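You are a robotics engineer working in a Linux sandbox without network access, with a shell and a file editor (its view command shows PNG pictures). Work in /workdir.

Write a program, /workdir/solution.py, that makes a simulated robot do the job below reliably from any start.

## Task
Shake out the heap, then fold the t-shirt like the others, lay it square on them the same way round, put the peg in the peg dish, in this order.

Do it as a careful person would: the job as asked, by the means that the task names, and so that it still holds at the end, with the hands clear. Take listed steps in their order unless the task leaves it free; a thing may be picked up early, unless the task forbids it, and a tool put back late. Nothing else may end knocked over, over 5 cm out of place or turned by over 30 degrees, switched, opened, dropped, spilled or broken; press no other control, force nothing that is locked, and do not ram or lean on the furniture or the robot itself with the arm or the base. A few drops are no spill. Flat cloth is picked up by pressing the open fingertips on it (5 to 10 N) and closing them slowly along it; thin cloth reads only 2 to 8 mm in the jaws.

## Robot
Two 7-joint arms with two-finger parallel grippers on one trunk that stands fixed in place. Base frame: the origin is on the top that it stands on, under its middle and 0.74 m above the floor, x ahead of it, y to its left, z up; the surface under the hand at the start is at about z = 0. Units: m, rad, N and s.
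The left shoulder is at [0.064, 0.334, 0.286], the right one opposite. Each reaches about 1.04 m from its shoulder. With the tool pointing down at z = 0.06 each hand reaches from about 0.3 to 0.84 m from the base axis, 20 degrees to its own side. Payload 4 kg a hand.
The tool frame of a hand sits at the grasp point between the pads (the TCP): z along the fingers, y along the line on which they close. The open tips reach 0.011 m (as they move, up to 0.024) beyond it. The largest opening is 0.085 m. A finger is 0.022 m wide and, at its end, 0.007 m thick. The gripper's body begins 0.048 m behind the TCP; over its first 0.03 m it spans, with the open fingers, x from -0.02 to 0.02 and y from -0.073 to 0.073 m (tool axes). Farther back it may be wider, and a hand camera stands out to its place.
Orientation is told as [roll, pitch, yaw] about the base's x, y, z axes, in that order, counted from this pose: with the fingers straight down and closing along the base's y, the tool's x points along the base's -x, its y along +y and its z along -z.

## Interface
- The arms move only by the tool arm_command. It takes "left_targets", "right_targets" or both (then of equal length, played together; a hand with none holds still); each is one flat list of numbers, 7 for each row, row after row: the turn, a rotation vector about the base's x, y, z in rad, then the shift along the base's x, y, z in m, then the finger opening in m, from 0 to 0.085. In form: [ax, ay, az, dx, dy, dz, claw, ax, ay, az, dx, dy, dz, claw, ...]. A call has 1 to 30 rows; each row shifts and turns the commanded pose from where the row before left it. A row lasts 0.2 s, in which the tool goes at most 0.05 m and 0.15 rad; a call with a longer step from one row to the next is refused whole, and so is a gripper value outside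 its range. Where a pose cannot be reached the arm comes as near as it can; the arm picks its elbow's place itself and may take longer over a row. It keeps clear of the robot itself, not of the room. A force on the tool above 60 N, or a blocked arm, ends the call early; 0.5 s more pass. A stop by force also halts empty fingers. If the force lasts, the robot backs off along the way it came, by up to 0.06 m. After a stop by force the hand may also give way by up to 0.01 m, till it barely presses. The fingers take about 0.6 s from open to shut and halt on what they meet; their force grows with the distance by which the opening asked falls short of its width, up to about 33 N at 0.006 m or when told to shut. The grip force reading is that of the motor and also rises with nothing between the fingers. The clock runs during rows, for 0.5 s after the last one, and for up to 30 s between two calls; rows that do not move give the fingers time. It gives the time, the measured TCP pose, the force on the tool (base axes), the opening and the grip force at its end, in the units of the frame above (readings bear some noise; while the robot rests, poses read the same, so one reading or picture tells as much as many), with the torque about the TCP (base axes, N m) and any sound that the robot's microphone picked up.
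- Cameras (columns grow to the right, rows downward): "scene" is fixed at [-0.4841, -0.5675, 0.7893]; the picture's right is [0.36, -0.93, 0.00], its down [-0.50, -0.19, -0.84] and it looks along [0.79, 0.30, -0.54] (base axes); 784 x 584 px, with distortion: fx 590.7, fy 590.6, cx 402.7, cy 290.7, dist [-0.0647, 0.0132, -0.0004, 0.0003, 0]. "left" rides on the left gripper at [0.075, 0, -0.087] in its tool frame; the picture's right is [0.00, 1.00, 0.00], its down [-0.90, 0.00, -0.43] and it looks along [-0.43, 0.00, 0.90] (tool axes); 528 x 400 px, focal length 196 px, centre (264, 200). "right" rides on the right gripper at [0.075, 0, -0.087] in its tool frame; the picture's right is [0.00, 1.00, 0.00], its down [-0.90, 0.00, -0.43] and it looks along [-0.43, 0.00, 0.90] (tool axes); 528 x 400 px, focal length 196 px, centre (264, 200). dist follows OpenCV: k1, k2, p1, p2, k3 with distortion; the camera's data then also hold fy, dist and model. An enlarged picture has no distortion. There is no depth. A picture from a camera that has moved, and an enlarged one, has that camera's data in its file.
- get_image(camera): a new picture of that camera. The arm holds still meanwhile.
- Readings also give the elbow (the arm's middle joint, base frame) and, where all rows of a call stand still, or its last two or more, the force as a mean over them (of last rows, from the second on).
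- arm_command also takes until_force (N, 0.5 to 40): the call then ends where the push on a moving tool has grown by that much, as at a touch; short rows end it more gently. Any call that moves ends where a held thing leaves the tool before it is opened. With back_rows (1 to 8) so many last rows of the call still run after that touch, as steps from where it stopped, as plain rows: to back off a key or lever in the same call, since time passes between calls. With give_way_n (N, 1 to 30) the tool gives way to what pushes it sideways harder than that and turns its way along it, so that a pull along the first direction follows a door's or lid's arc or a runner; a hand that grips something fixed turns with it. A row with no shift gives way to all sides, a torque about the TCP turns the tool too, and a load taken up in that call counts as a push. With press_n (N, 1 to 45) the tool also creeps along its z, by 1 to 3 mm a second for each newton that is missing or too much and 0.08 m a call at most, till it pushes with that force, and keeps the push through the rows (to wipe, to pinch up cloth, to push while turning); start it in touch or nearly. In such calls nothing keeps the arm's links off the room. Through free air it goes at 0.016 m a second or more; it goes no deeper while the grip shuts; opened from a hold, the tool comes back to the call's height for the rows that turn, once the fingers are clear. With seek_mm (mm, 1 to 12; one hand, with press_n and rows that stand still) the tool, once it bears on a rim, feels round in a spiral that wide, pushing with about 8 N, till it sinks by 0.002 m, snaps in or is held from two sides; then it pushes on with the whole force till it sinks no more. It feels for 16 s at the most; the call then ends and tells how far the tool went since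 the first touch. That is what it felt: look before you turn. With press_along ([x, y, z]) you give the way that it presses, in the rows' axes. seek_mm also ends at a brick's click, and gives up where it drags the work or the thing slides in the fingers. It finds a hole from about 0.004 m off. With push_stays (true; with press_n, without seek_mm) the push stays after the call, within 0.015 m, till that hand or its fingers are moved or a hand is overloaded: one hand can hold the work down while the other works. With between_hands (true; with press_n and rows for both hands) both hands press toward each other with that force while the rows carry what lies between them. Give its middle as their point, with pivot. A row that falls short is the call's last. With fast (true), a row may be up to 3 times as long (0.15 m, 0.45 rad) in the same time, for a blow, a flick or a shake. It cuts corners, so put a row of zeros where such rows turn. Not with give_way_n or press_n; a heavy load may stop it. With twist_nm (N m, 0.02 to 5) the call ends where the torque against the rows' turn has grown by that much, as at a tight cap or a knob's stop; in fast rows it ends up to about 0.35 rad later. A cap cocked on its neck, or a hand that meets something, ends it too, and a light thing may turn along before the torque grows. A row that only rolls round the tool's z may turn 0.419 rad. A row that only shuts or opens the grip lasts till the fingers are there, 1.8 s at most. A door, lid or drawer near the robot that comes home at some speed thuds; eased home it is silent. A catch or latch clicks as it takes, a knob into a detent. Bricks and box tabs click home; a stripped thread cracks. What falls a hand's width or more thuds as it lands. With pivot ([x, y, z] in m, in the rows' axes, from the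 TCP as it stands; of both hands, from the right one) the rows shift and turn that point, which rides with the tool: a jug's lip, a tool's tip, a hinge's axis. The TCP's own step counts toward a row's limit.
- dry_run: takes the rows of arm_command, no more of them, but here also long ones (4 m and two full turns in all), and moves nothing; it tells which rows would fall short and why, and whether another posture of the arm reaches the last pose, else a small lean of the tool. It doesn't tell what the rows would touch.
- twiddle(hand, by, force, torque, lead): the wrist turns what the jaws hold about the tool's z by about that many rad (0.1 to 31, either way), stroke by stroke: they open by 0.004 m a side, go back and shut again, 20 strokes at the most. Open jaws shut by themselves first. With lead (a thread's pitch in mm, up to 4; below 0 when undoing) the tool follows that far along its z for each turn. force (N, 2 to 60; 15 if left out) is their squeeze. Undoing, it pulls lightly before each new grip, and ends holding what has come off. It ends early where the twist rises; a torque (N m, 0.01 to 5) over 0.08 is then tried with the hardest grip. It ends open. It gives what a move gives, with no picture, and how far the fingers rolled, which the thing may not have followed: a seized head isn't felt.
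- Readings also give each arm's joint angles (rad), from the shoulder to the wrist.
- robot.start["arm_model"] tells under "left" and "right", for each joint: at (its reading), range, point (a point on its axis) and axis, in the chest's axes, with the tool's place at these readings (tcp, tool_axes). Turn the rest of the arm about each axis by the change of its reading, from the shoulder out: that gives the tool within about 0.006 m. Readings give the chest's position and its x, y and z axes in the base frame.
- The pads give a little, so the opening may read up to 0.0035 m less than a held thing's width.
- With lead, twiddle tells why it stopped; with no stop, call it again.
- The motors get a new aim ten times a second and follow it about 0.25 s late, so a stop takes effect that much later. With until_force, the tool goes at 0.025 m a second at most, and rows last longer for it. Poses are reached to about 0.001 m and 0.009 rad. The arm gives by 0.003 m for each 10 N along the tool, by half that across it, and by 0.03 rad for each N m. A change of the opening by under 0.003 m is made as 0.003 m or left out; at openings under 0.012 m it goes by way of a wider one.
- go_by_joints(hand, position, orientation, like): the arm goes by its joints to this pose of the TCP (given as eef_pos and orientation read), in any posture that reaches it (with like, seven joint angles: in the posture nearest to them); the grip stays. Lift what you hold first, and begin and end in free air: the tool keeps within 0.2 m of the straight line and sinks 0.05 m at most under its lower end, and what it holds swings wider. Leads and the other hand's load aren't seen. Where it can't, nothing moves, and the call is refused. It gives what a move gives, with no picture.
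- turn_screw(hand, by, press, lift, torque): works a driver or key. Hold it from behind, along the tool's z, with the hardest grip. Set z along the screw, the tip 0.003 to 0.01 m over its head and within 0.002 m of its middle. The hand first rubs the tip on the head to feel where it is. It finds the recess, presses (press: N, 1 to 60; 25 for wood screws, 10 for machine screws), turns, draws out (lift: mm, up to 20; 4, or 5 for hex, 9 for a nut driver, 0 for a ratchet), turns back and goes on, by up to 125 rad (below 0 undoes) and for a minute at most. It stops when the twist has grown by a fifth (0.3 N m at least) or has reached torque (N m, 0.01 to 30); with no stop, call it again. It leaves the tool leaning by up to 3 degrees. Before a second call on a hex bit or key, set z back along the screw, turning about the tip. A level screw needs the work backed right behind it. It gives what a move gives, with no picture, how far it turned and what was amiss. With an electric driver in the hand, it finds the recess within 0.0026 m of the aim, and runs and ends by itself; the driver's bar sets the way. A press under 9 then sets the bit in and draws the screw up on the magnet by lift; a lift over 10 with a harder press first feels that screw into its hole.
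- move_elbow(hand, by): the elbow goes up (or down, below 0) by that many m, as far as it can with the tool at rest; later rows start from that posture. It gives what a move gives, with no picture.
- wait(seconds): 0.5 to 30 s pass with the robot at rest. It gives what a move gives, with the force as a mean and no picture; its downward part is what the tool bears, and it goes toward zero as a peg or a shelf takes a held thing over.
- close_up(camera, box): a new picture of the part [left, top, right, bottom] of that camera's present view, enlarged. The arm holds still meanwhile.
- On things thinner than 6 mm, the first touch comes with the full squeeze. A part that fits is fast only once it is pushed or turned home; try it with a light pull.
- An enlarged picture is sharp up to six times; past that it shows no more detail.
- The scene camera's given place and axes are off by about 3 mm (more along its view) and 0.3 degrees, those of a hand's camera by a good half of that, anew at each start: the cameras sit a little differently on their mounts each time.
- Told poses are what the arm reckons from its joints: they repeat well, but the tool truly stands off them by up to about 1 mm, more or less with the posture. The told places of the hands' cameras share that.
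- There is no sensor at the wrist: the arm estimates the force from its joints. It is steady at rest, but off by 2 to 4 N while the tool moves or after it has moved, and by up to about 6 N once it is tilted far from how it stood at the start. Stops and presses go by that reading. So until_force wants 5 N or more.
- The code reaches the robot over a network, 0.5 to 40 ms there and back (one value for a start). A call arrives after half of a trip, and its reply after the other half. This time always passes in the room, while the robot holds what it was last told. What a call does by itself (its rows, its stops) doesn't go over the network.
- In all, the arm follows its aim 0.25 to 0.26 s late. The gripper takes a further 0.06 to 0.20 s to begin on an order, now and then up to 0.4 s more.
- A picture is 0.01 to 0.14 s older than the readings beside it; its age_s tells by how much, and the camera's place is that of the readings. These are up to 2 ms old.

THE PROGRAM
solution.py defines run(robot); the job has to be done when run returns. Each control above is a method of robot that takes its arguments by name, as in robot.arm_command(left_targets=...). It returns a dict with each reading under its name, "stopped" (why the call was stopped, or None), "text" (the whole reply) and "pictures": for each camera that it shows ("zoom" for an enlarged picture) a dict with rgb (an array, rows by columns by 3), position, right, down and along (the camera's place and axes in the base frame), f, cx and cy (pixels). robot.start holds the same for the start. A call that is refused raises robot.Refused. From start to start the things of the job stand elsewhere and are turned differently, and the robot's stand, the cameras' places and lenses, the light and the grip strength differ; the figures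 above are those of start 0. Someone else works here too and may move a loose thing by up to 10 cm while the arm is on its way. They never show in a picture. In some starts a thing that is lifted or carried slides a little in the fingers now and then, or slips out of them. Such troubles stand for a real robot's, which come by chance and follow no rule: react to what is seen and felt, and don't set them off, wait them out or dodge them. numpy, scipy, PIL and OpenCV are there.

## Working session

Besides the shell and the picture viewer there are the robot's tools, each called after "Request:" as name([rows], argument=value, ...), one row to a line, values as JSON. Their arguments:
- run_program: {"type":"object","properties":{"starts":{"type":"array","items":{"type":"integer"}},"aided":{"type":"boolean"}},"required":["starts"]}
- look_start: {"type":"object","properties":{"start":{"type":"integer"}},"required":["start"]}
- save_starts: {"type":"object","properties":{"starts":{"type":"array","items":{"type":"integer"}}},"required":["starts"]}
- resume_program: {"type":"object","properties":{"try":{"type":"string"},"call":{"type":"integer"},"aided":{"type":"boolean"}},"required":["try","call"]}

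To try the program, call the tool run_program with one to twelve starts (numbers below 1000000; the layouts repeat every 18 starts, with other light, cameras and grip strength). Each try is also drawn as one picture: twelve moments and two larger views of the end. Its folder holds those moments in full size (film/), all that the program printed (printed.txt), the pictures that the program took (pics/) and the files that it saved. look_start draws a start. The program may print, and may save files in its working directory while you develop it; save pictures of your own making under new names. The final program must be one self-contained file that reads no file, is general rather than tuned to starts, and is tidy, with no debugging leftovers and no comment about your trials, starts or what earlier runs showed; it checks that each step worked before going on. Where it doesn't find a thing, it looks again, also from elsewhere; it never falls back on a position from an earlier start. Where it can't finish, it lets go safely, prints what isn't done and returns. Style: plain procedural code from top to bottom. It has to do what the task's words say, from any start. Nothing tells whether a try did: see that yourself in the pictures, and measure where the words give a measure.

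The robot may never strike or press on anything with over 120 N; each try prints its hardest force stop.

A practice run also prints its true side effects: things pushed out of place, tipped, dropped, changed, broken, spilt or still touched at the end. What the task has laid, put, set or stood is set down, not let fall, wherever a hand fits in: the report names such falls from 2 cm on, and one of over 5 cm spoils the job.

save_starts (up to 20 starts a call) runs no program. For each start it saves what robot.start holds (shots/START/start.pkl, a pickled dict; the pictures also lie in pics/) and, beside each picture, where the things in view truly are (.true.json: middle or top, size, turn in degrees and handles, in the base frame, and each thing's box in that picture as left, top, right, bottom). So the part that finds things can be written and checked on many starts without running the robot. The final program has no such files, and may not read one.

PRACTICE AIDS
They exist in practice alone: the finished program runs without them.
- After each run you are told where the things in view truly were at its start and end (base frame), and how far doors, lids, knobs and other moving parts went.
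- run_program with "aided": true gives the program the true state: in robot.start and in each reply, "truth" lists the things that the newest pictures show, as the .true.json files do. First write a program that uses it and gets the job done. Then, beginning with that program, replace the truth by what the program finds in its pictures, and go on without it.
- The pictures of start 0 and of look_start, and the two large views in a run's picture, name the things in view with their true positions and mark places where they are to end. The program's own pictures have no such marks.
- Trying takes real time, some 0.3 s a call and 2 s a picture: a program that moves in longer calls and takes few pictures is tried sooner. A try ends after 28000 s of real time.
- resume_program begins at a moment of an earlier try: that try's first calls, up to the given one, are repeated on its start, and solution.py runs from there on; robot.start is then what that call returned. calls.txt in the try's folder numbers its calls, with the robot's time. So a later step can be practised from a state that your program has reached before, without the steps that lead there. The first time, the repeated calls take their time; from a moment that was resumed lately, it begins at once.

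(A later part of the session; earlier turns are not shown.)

View /workdir/v/a.png

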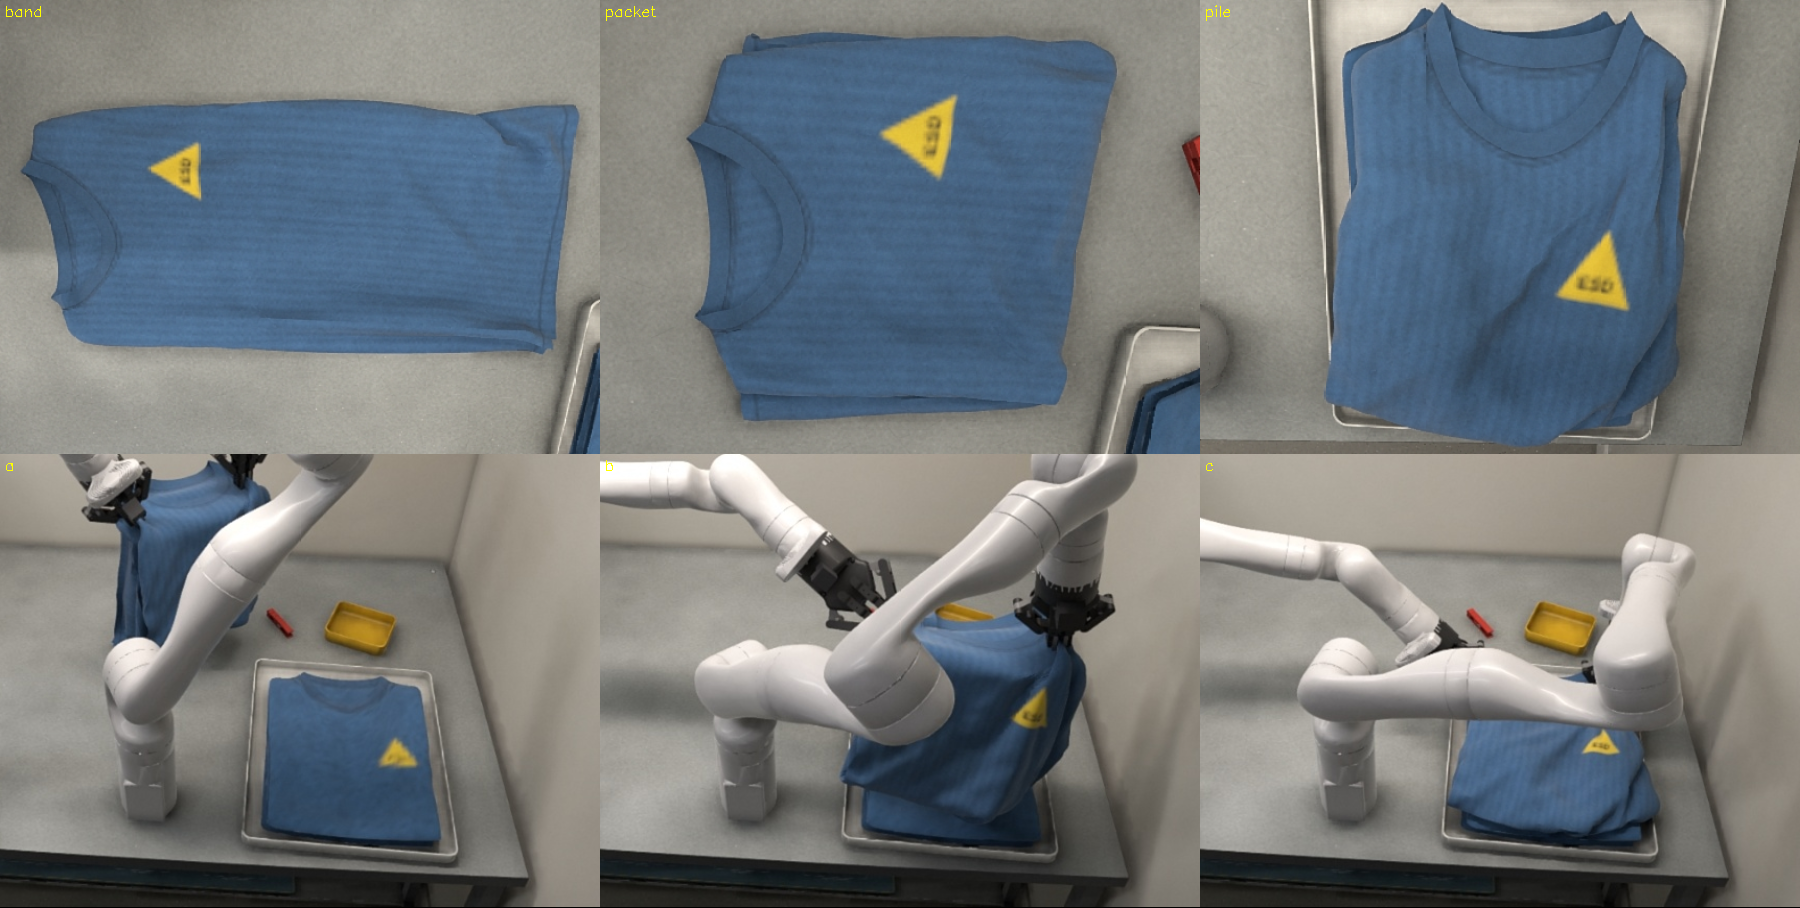

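```bash
cd /workdir && for f in $(grep -l "lift_folded>pinch" runs/*/log.txt); do echo "== $f"; grep -A2 "lift_folded>pinch" $f | grep -E "^ +[lr] " | sed -E 's/ q=.*//; s/ +/ /g' | paste - - | cut -c1-200; grep -E "^(PLACED|SEE placed)" $f | head -1; done 2>/dev/null | tail -60; grep -h "SEE band" runs/029*/log.txt runs/030*/log.txt | sed 's/array//g' | cut -c1-200
```

```text
== runs/013_start12/log.txt
 l [ 0.558 -0.065 0.021] o=[0.42 0.08 0.3 ] F=[-2.8, 0.2, 3.5] w=0.0708 f=1.3	 r [ 0.331 -0.062 0.021] o=[ 0.42 -0.06 3.24] F=[-1.2, 1.1, 7.3] w=0.0716 f=2.8
 l [ 0.557 -0.064 0.027] o=[0.42 0.08 0.3 ] F=[-1.0, -0.3, 1.6] w=0.0 f=18.2	 r [ 0.331 -0.065 0.027] o=[ 0.42 -0.04 3.24] F=[-0.9, 0.5, 0.4] w=0.0 f=18.2
PLACED ((array([ 0.251, -0.658]), array([-0.999, -0.045])), np.float64(0.3574627647150819)) [0.188 0.079]
== runs/013_start6/log.txt
 l [0.602 0.042 0.019] o=[ 0.05 -0.05 0.3 ] F=[-1.7, 0.8, 3.8] w=0.0703 f=1.8	 r [0.378 0.043 0.022] o=[ 0.51 -0.04 3.24] F=[-0.4, -0.9, 5.6] w=0.0707 f=2.1
 l [0.602 0.043 0.025] o=[ 0.05 -0.04 0.3 ] F=[0.4, 0.5, -0.3] w=0.0 f=31.0	 r [0.377 0.042 0.029] o=[ 0.51 -0.04 3.24] F=[0.8, -1.3, -1.4] w=0.0 f=30.9
PLACED ((array([ 0.345, -0.581]), array([-0.999,  0.038])), np.float64(0.3612713959862508)) [0.191 0.078]
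== runs/014_start23/log.txt
 l [ 0.672 -0.01 0.022] o=[ 0.16 -0.01 0.33] F=[-0.8, 0.5, 3.9] w=0.0703 f=0.9	 r [ 0.427 -0.015 0.023] o=[ 0.49 -0.05 3.27] F=[-1.9, -0.1, 6.0] w=0.0707 f=1.7
 l [ 0.673 -0.01 0.03 ] o=[ 0.16 -0. 0.33] F=[-1.2, -0.9, 2.5] w=0.0063 f=19.3	 r [ 0.428 -0.015 0.031] o=[ 0.48 -0.05 3.27] F=[-2.1, -0.7, 3.3] w=0.0059 f=19.3
PLACED ((array([ 0.368, -0.605]), array([-1., -0.])), np.float64(0.376)) [0.22  0.067]
== runs/018_start23/log.txt
 l [0.665 0.001 0.025] o=[0.23 0.01 0.28] F=[-1.1, 0.4, 3.0] w=0.0603 f=1.0	 r [0.427 0.006 0.027] o=[ 0.5 -0.04 3.23] F=[-2.1, -0.7, 8.2] w=0.0607 f=2.4
 l [0.665 0.002 0.03 ] o=[0.23 0.01 0.29] F=[0.4, -1.0, 1.2] w=0.0056 f=22.2	 r [0.428 0.004 0.033] o=[ 0.5 -0.04 3.22] F=[0.0, -0.6, 5.9] w=0.0085 f=31.4
PLACED ((array([ 0.378, -0.6  ]), array([-0.997, -0.082])), np.float64(0.38435034471495216)) [0.207 0.091]
== runs/021_start23/log.txt
 l [ 0.319 -0.024 0.025] o=[0.32 0.04 3.35] F=[-0.3, -0.1, 9.3] w=0.0662 f=2.5	 r [ 0.563 -0.006 0.026] o=[-0.05 -0. 3.2 ] F=[-2.1, -1.7, 11.7] w=0.067 f=4.1
 l [ 0.32 -0.025 0.034] o=[0.33 0.03 3.36] F=[0.9, -2.4, 10.2] w=0.0089 f=33.3	 r [ 0.562 -0.005 0.029] o=[-0.04 -0.01 3.2 ] F=[-0.8, -0.4, 3.3] w=0.0063 f=17.9
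== runs/022_start23/log.txt
 l [ 0.322 -0.096 0.026] o=[0.36 0.05 3.35] F=[0.7, -1.3, 7.8] w=0.0651 f=2.2	 r [ 0.559 -0.081 0.024] o=[-0.06 -0. 3.2 ] F=[-2.4, 0.1, 7.7] w=0.0659 f=1.9
 l [ 0.323 -0.097 0.034] o=[0.36 0.04 3.36] F=[1.2, -2.6, 8.1] w=0.0126 f=33.3	 r [ 0.559 -0.081 0.031] o=[-0.06 -0.01 3.2 ] F=[-0.6, -1.3, 6.1] w=0.0107 f=32.9
PLACED ((array([ 0.352, -0.59 ]), array([-0.998, -0.059])), np.float64(0.3867432706214082)) [0.208 0.086]
== runs/027_start63/log.txt
 l [ 0.292 -0.143 0.025] o=[ 0.08 -0.01] F=[-0.2, -1.3, 9.1] w=0.0668 f=3.2	 r [ 0.521 -0.138 0.028] o=[0.27 0. ] F=[0.6, -4.3, 9.2] w=0.0668 f=3.9
 l [ 0.292 -0.143 0.034] o=[ 0.09 -0. ] F=[-1.1, -1.6, 12.6] w=0.0091 f=25.7	 r [ 0.521 -0.137 0.036] o=[0.27 0. ] F=[0.3, -4.7, 9.0] w=0.0105 f=24.7
SEE placed [-0.074 -0.006] extent -0.03575173088929989 -0.006077587687749297 -0.15518761733737724 0.14782739143054285
== runs/027_start69/log.txt
 l [ 0.333 -0.073 0.027] o=[0.34 0.03] F=[1.0, -0.6, 7.1] w=0.0668 f=3.1	 r [ 0.561 -0.066 0.025] o=[-0.05 -0.01] F=[-0.3, -1.7, 7.7] w=0.0668 f=3.5
 l [ 0.332 -0.071 0.032] o=[0.34 0.05] F=[1.1, -0.9, 3.9] w=0.0076 f=15.7	 r [ 0.563 -0.066 0.034] o=[-0.05 -0. ] F=[-0.8, -0.6, 8.8] w=0.0092 f=18.7
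SEE placed [-0.09   0.013] extent -0.029946776712973907 -0.007881882132883211 -0.148097069983212 0.1987625390317693
== runs/027_start70/log.txt
 l [ 0.284 -0.142 0.027] o=[0.17 0.01] F=[0.3, -2.2, 10.2] w=0.0667 f=4.4	 r [ 0.511 -0.143 0.027] o=[ 0.25 -0.02] F=[-0.2, -0.5, 9.1] w=0.0664 f=3.4
 l [ 0.284 -0.139 0.033] o=[0.17 0.02] F=[0.5, -0.3, 7.7] w=0.0067 f=12.2	 r [ 0.51 -0.143 0.031] o=[ 0.25 -0.01] F=[0.5, 0.5, 3.0] w=0.0081 f=27.8
SEE placed [-0.079 -0.   ] extent -0.07702626037653414 -0.008574181653182578 -0.25060415675987624 0.16260780696407628
== runs/028_start23/log.txt
 l [ 0.336 -0.125 0.028] o=[ 0.07 -0.18] F=[-0.1, 1.0, 11.3] w=0.0559 f=2.6	 r [ 0.554 -0.112 0.028] o=[-0. -0.11] F=[-2.0, -1.2, 7.8] w=0.0559 f=2.4
 l [ 0.342 -0.124 0.034] o=[ 0.08 -0.18] F=[6.8, -0.8, 9.8] w=0.0092 f=32.6	 r [ 0.55 -0.11 0.033] o=[-0. -0.1] F=[-9.2, -0.2, 10.8] w=0.0078 f=20.1
PLACED [-0.012  0.353 -0.155  0.145] [0.19  0.091]
== runs/029_start78/log.txt
 l [ 0.338 -0.073 0.028] o=[ 0.06 -0.13] F=[-0.6, 2.0, 8.8] w=0.0559 f=3.2	 r [ 0.558 -0.077 0.027] o=[-0.01 -0.1 ] F=[0.7, -1.0, 11.0] w=0.0551 f=2.5
 l [ 0.342 -0.074 0.033] o=[ 0.08 -0.13] F=[5.0, -1.2, 6.8] w=0.0084 f=31.6	 r [ 0.552 -0.075 0.033] o=[-0.02 -0.11] F=[-10.0, 0.7, 11.4] w=0.0059 f=17.2
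SEE placed [-0.01   0.013] extent [-0.003 -0.002 -0.162  0.153]
== runs/029_start82/log.txt
 l [ 0.284 -0.19 0.029] o=[ 0.05 -0.2 ] F=[-1.5, 1.1, 11.3] w=0.0555 f=1.9	 r [ 0.505 -0.181 0.029] o=[-0. -0.13] F=[-1.9, -0.3, 13.6] w=0.0561 f=3.8
 l [ 0.29 -0.191 0.035] o=[ 0.06 -0.2 ] F=[5.1, -0.8, 9.6] w=0.0072 f=28.7	 r [ 0.502 -0.181 0.034] o=[-0. -0.13] F=[-5.6, -0.4, 14.2] w=0.0087 f=20.6
SEE placed [-0.042  0.009] extent [-0.039 -0.007 -0.171  0.17 ]
== runs/029_start89/log.txt
 l [ 0.288 -0.178 0.029] o=[ 0.06 -0.18] F=[-1.6, -0.1, 10.1] w=0.0563 f=2.5	 r [ 0.509 -0.179 0.029] o=[-0.01 -0.14] F=[-2.5, -0.5, 13.7] w=0.0569 f=4.0
 l [ 0.295 -0.179 0.034] o=[ 0.08 -0.18] F=[6.5, -0.6, 6.9] w=0.0104 f=24.5	 r [ 0.505 -0.177 0.034] o=[-0.02 -0.15] F=[-8.0, -0.4, 13.5] w=0.0088 f=23.7
== runs/030_start90/log.txt
 l [ 0.334 -0.18 0.027] o=[ 0.06 -0.18] F=[0.2, 0.3, 5.2] w=0.0552 f=1.3	 r [ 0.555 -0.175 0.029] o=[ 0. -0.04] F=[-2.0, -1.3, 14.9] w=0.0552 f=3.6
 l [ 0.34 -0.181 0.032] o=[ 0.07 -0.18] F=[8.7, -1.8, 2.1] w=0.0084 f=24.8	 r [ 0.552 -0.173 0.034] o=[-0. -0.04] F=[-6.4, -2.0, 14.1] w=0.0059 f=29.3
SEE placed [-0.002 -0.003] extent [ 0.005  0.012 -0.168  0.163]
== runs/030_start99/log.txt
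 l [ 0.306 -0.183 0.028] o=[ 0.05 -0.18] F=[-2.5, 2.5, 10.0] w=0.0555 f=1.7	 r [ 0.526 -0.179 0.027] o=[-0. -0.04] F=[-2.5, -1.3, 11.8] w=0.0567 f=2.1
 l [ 0.313 -0.183 0.034] o=[ 0.07 -0.19] F=[5.6, -0.3, 6.7] w=0.0087 f=20.9	 r [ 0.522 -0.178 0.032] o=[-0.01 -0.05] F=[-9.6, -0.3, 10.4] w=0.0081 f=16.4
SEE placed [-0.021 -0.023] extent [-0.006 -0.008 -0.183  0.151]
SEE band [([-0.19 ,  0.202]), ([-0.197,  0.193]), ([-0.181,  0.183]), ([-0.168,  0.167]), ([-0.147,  0.147])] [0.001 0.051]
SEE band [([-0.2  ,  0.212]), ([-0.205,  0.201]), ([-0.193,  0.193]), ([-0.187,  0.179]), ([-0.172,  0.162])] [0.002 0.07 ]
SEE band [([-0.191,  0.2  ]), ([-0.187,  0.196]), ([-0.192,  0.185]), ([-0.193,  0.172]), ([-0.174,  0.154])] [0.    0.059]
SEE band [([-0.198,  0.198]), ([-0.204,  0.193]), ([-0.176,  0.186]), ([-0.158,  0.172]), ([-0.172,  0.158])] [0.    0.044]
SEE band [([-0.196,  0.206]), ([-0.204,  0.198]), ([-0.183,  0.188]), ([-0.189,  0.187]), ([-0.19 ,  0.191])] [-0.003  0.057]
SEE band [([-0.145,  0.135]), ([-0.14 ,  0.142]), ([-0.14 ,  0.146]), ([-0.144,  0.142]), ([-0.144,  0.14 ])] [-0.  0.]
SEE band [([-0.159,  0.125]), ([-0.161,  0.164]), ([-0.156,  0.156]), ([-0.151,  0.151]), ([-0.15 ,  0.144])] [ 0.002 -0.012]
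SEE band [([-0.16 ,  0.125]), ([-0.162,  0.164]), ([-0.156,  0.156]), ([-0.151,  0.151]), ([-0.15 ,  0.145])] [ 0.002 -0.013]
SEE band [([-0.176,  0.168]), ([-0.177,  0.175]), ([-0.171,  0.176]), ([-0.165,  0.169]), ([-0.165,  0.157])] [-0.001  0.024]
SEE band [([-0.175,  0.189]), ([-0.188,  0.187]), ([-0.192,  0.186]), ([-0.191,  0.186]), ([-0.185,  0.193])] [-0.005  0.044]
SEE band [([-0.157,  0.146]), ([-0.148,  0.149]), ([-0.141,  0.144]), ([-0.14 ,  0.142]), ([-0.142,  0.139])] [ 0.001 -0.014]
SEE band [([-0.158,  0.149]), ([-0.161,  0.158]), ([-0.156,  0.16 ]), ([-0.151,  0.152]), ([-0.153,  0.147])] [ 0.001 -0.011]
SEE band [([-0.159,  0.149]), ([-0.161,  0.157]), ([-0.155,  0.159]), ([-0.151,  0.153]), ([-0.153,  0.147])] [ 0.001 -0.011]
SEE band [([-0.178,  0.173]), ([-0.178,  0.18 ]), ([-0.181,  0.182]), ([-0.178,  0.175]), ([-0.17 ,  0.171])] [0.    0.028]
SEE band [([-0.182,  0.189]), ([-0.193,  0.191]), ([-0.192,  0.19 ]), ([-0.189,  0.189]), ([-0.191,  0.193])] [-0.004  0.032]
SEE band [([-0.157,  0.135]), ([-0.142,  0.145]), ([-0.139,  0.146]), ([-0.139,  0.139]), ([-0.139,  0.14 ])] [ 0.    -0.003]
SEE band [([-0.156,  0.142]), ([-0.156,  0.154]), ([-0.149,  0.151]), ([-0.147,  0.147]), ([-0.145,  0.145])] [-0.     0.004]
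SEE band [([-0.156,  0.142]), ([-0.156,  0.154]), ([-0.149,  0.151]), ([-0.147,  0.147]), ([-0.145,  0.145])] [-0.     0.004]
SEE band [([-0.143,  0.138]), ([-0.142,  0.143]), ([-0.146,  0.15 ]), ([-0.146,  0.146]), ([-0.143,  0.144])] [ 0.    -0.001]
SEE band [([-0.164,  0.162]), ([-0.165,  0.165]), ([-0.16,  0.16]), ([-0.158,  0.158]), ([-0.155,  0.154])] [-0.     0.013]
SEE band [([-0.164,  0.162]), ([-0.164,  0.164]), ([-0.16,  0.16]), ([-0.158,  0.158]), ([-0.155,  0.154])] [-0.     0.013]
SEE band [([-0.21 ,  0.214]), ([-0.206,  0.199]), ([-0.176,  0.187]), ([-0.166,  0.175]), ([-0.147,  0.148])] [0.002 0.065]
SEE band [([-0.191,  0.197]), ([-0.201,  0.194]), ([-0.188,  0.192]), ([-0.192,  0.192]), ([-0.196,  0.194])] [0.004 0.076]
SEE band [([-0.191,  0.186]), ([-0.187,  0.186]), ([-0.181,  0.185]), ([-0.175,  0.177]), ([-0.167,  0.164])] [0.    0.034]
SEE band [([-0.177,  0.193]), ([-0.196,  0.187]), ([-0.178,  0.183]), ([-0.176,  0.177]), ([-0.175,  0.173])] [-0.006  0.064]
SEE band [([-0.142,  0.134]), ([-0.133,  0.135]), ([-0.135,  0.133]), ([-0.136,  0.138]), ([-0.143,  0.141])] [ 0.    -0.007]
SEE band [([-0.148,  0.152]), ([-0.152,  0.15 ]), ([-0.145,  0.149]), ([-0.14 ,  0.142]), ([-0.138,  0.137])] [0.001 0.017]
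SEE band [([-0.148,  0.153]), ([-0.152,  0.15 ]), ([-0.145,  0.149]), ([-0.14 ,  0.143]), ([-0.138,  0.137])] [0.001 0.016]
```

```bash
cd /workdir && sed -n 118,146p runs/030_start90/log.txt | cut -c1-190; cat dev/ed.py; cat dev/m4.sh; tail -30 dev/m4.py 2>/dev/null; ls dev
```

```text
     T {'centre': [0.461, -0.089, 0.006], 'top_z': 0.032, 'own_corners': [[0.31, -0.437, 0.002], [0.559, -0.433, 0.008], [0.439, 0.098, 0.011], [0.267, 0.019, 0.001]], 'lies_open': 0.7, 'nec
SEE area 0.244 collar (array([0.498, 0.228]), array([ 0.124, -0.992]))
SEE logo False shape (array([0.426, 0.219]), array([ 0.069, -0.998])) 0.6705862172089004 0.0867868124669475
SEE corner [ 0.624 -0.302] shoulder [0.358 0.169] hem [ 0.361 -0.424] neck True
#43 [1385s t=111.7 cpu=0.12] arm_command keep_at>stack_shirt>advance>fold_sides>pinch_pair>pinch rows=12 stop=None 
     l [0.358 0.17  0.025] o=[-0.    0.25] F=[-0.4, 1.9, 5.9] w=0.0499 f=0.8 q=[0.76 0.67 0.12 2.08 0.24 0.56 0.69] 
     r [ 0.361 -0.425  0.025] o=[0.   0.06] F=[-0.9, -1.0, 10.1] w=0.0499 f=1.2 q=[-0.2   0.59  0.23  2.28 -0.56  0.35 -0.65]
#44 [1421s t=114.8 cpu=0.00] arm_command keep_at>stack_shirt>advance>fold_sides>pinch_pair>pinch rows=8 stop=None 
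     l [0.359 0.169 0.028] o=[0.   0.25] F=[1.1, -1.5, 2.5] w=0.0031 f=29.4 q=[0.75 0.66 0.12 2.08 0.24 0.56 0.7 ] 
     r [ 0.362 -0.425  0.028] o=[0.01 0.06] F=[0.4, -1.7, 6.3] w=0.0037 f=31.3 q=[-0.19  0.58  0.23  2.28 -0.56  0.36 -0.65]
#45 [1479s t=119.5 cpu=0.09] arm_command keep_at>stack_shirt>advance>fold_sides rows=16 stop=None 
     l [0.338 0.139 0.57 ] o=[ 0.66 -0.16] F=[0.2, -2.1, -1.0] w=0.0028 f=27.8 q=[ 0.83 -0.33 -0.13  1.52  0.44  1.36  0.72] 
     r [ 0.34  -0.491  0.569] o=[0.55 0.01] F=[0.7, -0.2, -0.4] w=0.0037 f=30.1 q=[-0.4  -0.25  0.36  1.37 -0.31  1.58 -0.69]
#46 [1516s t=123.0 cpu=0.11] arm_command keep_at>stack_shirt>advance>fold_sides rows=10 stop=None 
     l [0.58  0.149 0.28 ] o=[0.77 0.6 ] F=[0.7, -2.2, -0.1] w=0.0028 f=26.7 q=[1.23 0.75 0.5  1.8  1.25 1.1  0.17] 
     r [ 0.579 -0.481  0.261] o=[0.17 0.17] F=[-0.6, 1.3, -1.0] w=0.0037 f=30.9 q=[-0.29  0.52  0.22  1.35 -0.36  1.23 -0.83]
#47 [1543s t=125.4 cpu=0.06] arm_command keep_at>stack_shirt>advance>fold_sides rows=9 stop=None 
     l [0.335 0.169 0.034] o=[0.1  0.47] F=[1.7, -1.4, 2.3] w=0.0028 f=26.9 q=[0.99 0.73 0.13 2.05 0.46 0.74 0.29] 
     r [ 0.335 -0.461  0.033] o=[-0.16  0.27] F=[1.6, -3.0, 3.6] w=0.0031 f=30.4 q=[-0.43  0.68  0.23  2.05 -0.4   0.76 -0.61]
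#48 [1563s t=128.0 cpu=0.04] arm_command keep_at>stack_shirt>advance>fold_sides>sweep_off rows=6 stop=None 
     l [0.295 0.169 0.083] o=[0.1  0.47] F=[0.4, -2.0, 1.5] w=0.0295 f=0.1 q=[1.05 0.58 0.09 2.11 0.42 0.85 0.26] 
     r [ 0.296 -0.461  0.081] o=[-0.16  0.28] F=[0.1, -1.2, -1.2] w=0.0304 f=0.1 q=[-0.45  0.53  0.28  2.13 -0.33  0.85 -0.59]
#49 [1568s t=130.2 cpu=0.06] arm_command keep_at>stack_shirt>advance>look>overview rows=7 stop=None 
     l [0.19  0.065 0.38 ] o=[-0.06 -0.04] F=[-0.4, -0.1, -0.1] w=0.0849 f=0.0 q=[ 1.02 -0.05 -0.02  1.67 -0.07  1.51  0.12] 
     r [ 0.329 -0.151  0.5  ] o=[0.14 0.02] F=[-0.7, -3.2, 2.1] w=0.0853 f=0.2 q=[ 0.32 -0.02 -0.32  1.27  0.06  1.77 -0.62]
#50 [1569s t=0.0 cpu=0.00] get_image keep_at>stack_shirt>advance>look>overview>photograph 
     T {'centre': [0.456, -0.107, 0.007], 'top_z': 0.031, 'own_corners': [[0.325, -0.463, 0.003], [0.546, -0.449, 0.002], [0.409, 0.04, 0.001], [0.505, 0.054, 0.012]], 'lies_open': 0.55, 'ne
#51 [1569s t=0.0 cpu=0.03] close_up keep_at>stack_shirt>advance>look>enlarge 
     T {'centre': [0.456, -0.107, 0.007], 'top_z': 0.031, 'own_corners': [[0.325, -0.463, 0.003], [0.546, -0.449, 0.002], [0.409, 0.04, 0.001], [0.505, 0.054, 0.012]], 'lies_open': 0.55, 'ne
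def sub(f,a,b):
    s=open(f).read(); assert s.count(a)==1,(f,a,s.count(a)); open(f,'w').write(s.replace(a,b))
def cut(f,a,b,new):
    s=open(f).read(); i=s.index(a); j=s.index(b,i) if b else len(s); open(f,'w').write(s[:i]+new+s[j:])
A,B,C,D,F=['/workdir/src/'+x for x in ('a_motion.py','b_vision.py','c_unfold.py','d_fold.py','f_job.py')]
for n in $1; do python dev/m4.py $n $2; echo == $n; grep -A20 EXC /tmp/mock/log.txt; grep -E "KNOT|BAD|!! ok|^#.*arm_command" /tmp/mock/log.txt | sed "s/'err': 0.0, //g; s/\[[0-9]*s t=.*arm_command//; s/stop=None//; s/[{}':]//g" | awk '/!!/{printf "%s",$0; next}{printf "\n%s",$0}' | sed 's/  */ /g' | grep -E "${3:-.}" | grep -v -E "begin" | cut -c1-190; done
import sys,os; sys.path.insert(0,'/workdir/dev'); from mock import *
os.makedirs('/tmp/mock',exist_ok=True); os.chdir('/tmp/mock'); os.system('rm -f *')
src=''.join(open('/workdir/'+f).read() for f in ('src/a_motion.py','src/b_vision.py','src/c_unfold.py','src/d_fold.py','src/f_job.py','dev/hook.py'))
src=src.replace("raise Setback(f'the {hand} arm has no clear way')","c=room_clearance(bodies[hand]); i=np.unravel_index(c.argmin(),c.shape); log('BAD noway',hand,c.min(),i,c.shape,bodies[hand][i])")
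src=src.replace("raise Setback('the arms would meet')","log('BAD meet',gaps.min(),np.unravel_index(gaps.argmin(),gaps.shape),where())")
src=src.replace("    counts = np.maximum(longest(slice(0, 3)) / (0.2","""    if len(sys.argv)>2 and re.search(sys.argv[2],where()):
        for hand in wishes:
            q=follow(hand,np.concatenate([np.linspace(knots[hand][i],knots[hand][i+1],9)[1:] for i in range(len(samples))])[None])[0][7::8]
            for k,qq in zip(knots[hand][1:],q): log('KNOT',hand[0],k[:6].round(2),qq.round(2))
    counts = np.maximum(longest(slice(0, 3)) / (0.2""")
exec(src)
n=START=int(sys.argv[1])
def attempt(f,*a):
    try: return f(*a)
    except Setback as e: log('BAD setback',e); let_go(*HANDS)
def find_pile(p): state['tray']=state['corner']-[0.36,0.925]; return True
find_room_corner=(lambda f: lambda p: f(p) if p else np.array([0.64,0.43]))(find_room_corner)
def shirt_mask(p,z=0): return np.hypot(PLAN_X-TIP[0],PLAN_Y-TIP[1])<0.03

PILES={0:(0.35,-0.671,-3),1:(0.352,-0.581,-2),2:(0.359,-0.612,2),3:(0.37,-0.685,-3),5:(0.35,-0.59,4),6:(0.345,-0.585,-3),8:(0.358,-0.554,2),14:(0.30,-0.645,0),17:(0.225,-0.633,7.7),9:(0.25,-0.639,4.7),10:(0.239,-0.65,2.5),12:(0.252,-0.649,-2),16:(0.25,-0.658,2.5)}
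def main(robot):
    begin(robot); overview(); A=np.array; wall,edge=state['corner']; far=min(wall-0.08,0.61)
    if 'R' in os.environ.get('DO','RT'):
        attempt(lay_open,A([far-0.005,shelf_edge()+0.085]),A([far-0.3,shelf_edge()-0.42]),0.58,0.04); overview()
    if 'T' in os.environ.get('DO','RT'):
        ax=(A([min(wall-0.085,0.6)-0.16,shelf_edge()-0.26]),A([0,-1.0]))
        attempt(lift_folded,ax)
        x,y,t=PILES[n]; t=np.radians(t); pile=(A([x,y]),A([-np.cos(t),-np.sin(t)]))
        attempt(lay_on_pile,pile,0.0); view_tray(); view_tray(0.26)
run(Mock(n,globals()))
base.py
big.py
chain.py
e1.py
e10.py
e2.py
e3.py
e4.py
e5.py
e6.py
e7.py
e8.py
e9.py
ed.py
ev.py
f1.py
f2.py
f3.py
f4.py
hook.py
k1.py
kin.py
last.sh
lg.sh
looks.py
m1.py
m2.py
m3.py
m3.sh
m4.py
m4.sh
m5.py
m6.py
m7.py
m8.py
m8.sh
main1.py
main2.py
main3.py
mm.sh
mock.py
new.py
opt.py
pile.py
piles.py
qs.py
r.sh
show.py
snaps.py
story.py
t1.py
t2.py
t3.py
t4.py
t5.py
t6.py
t7.py
t8.py
util.py
x.sh
x1.py
x2.py
x3.py
```

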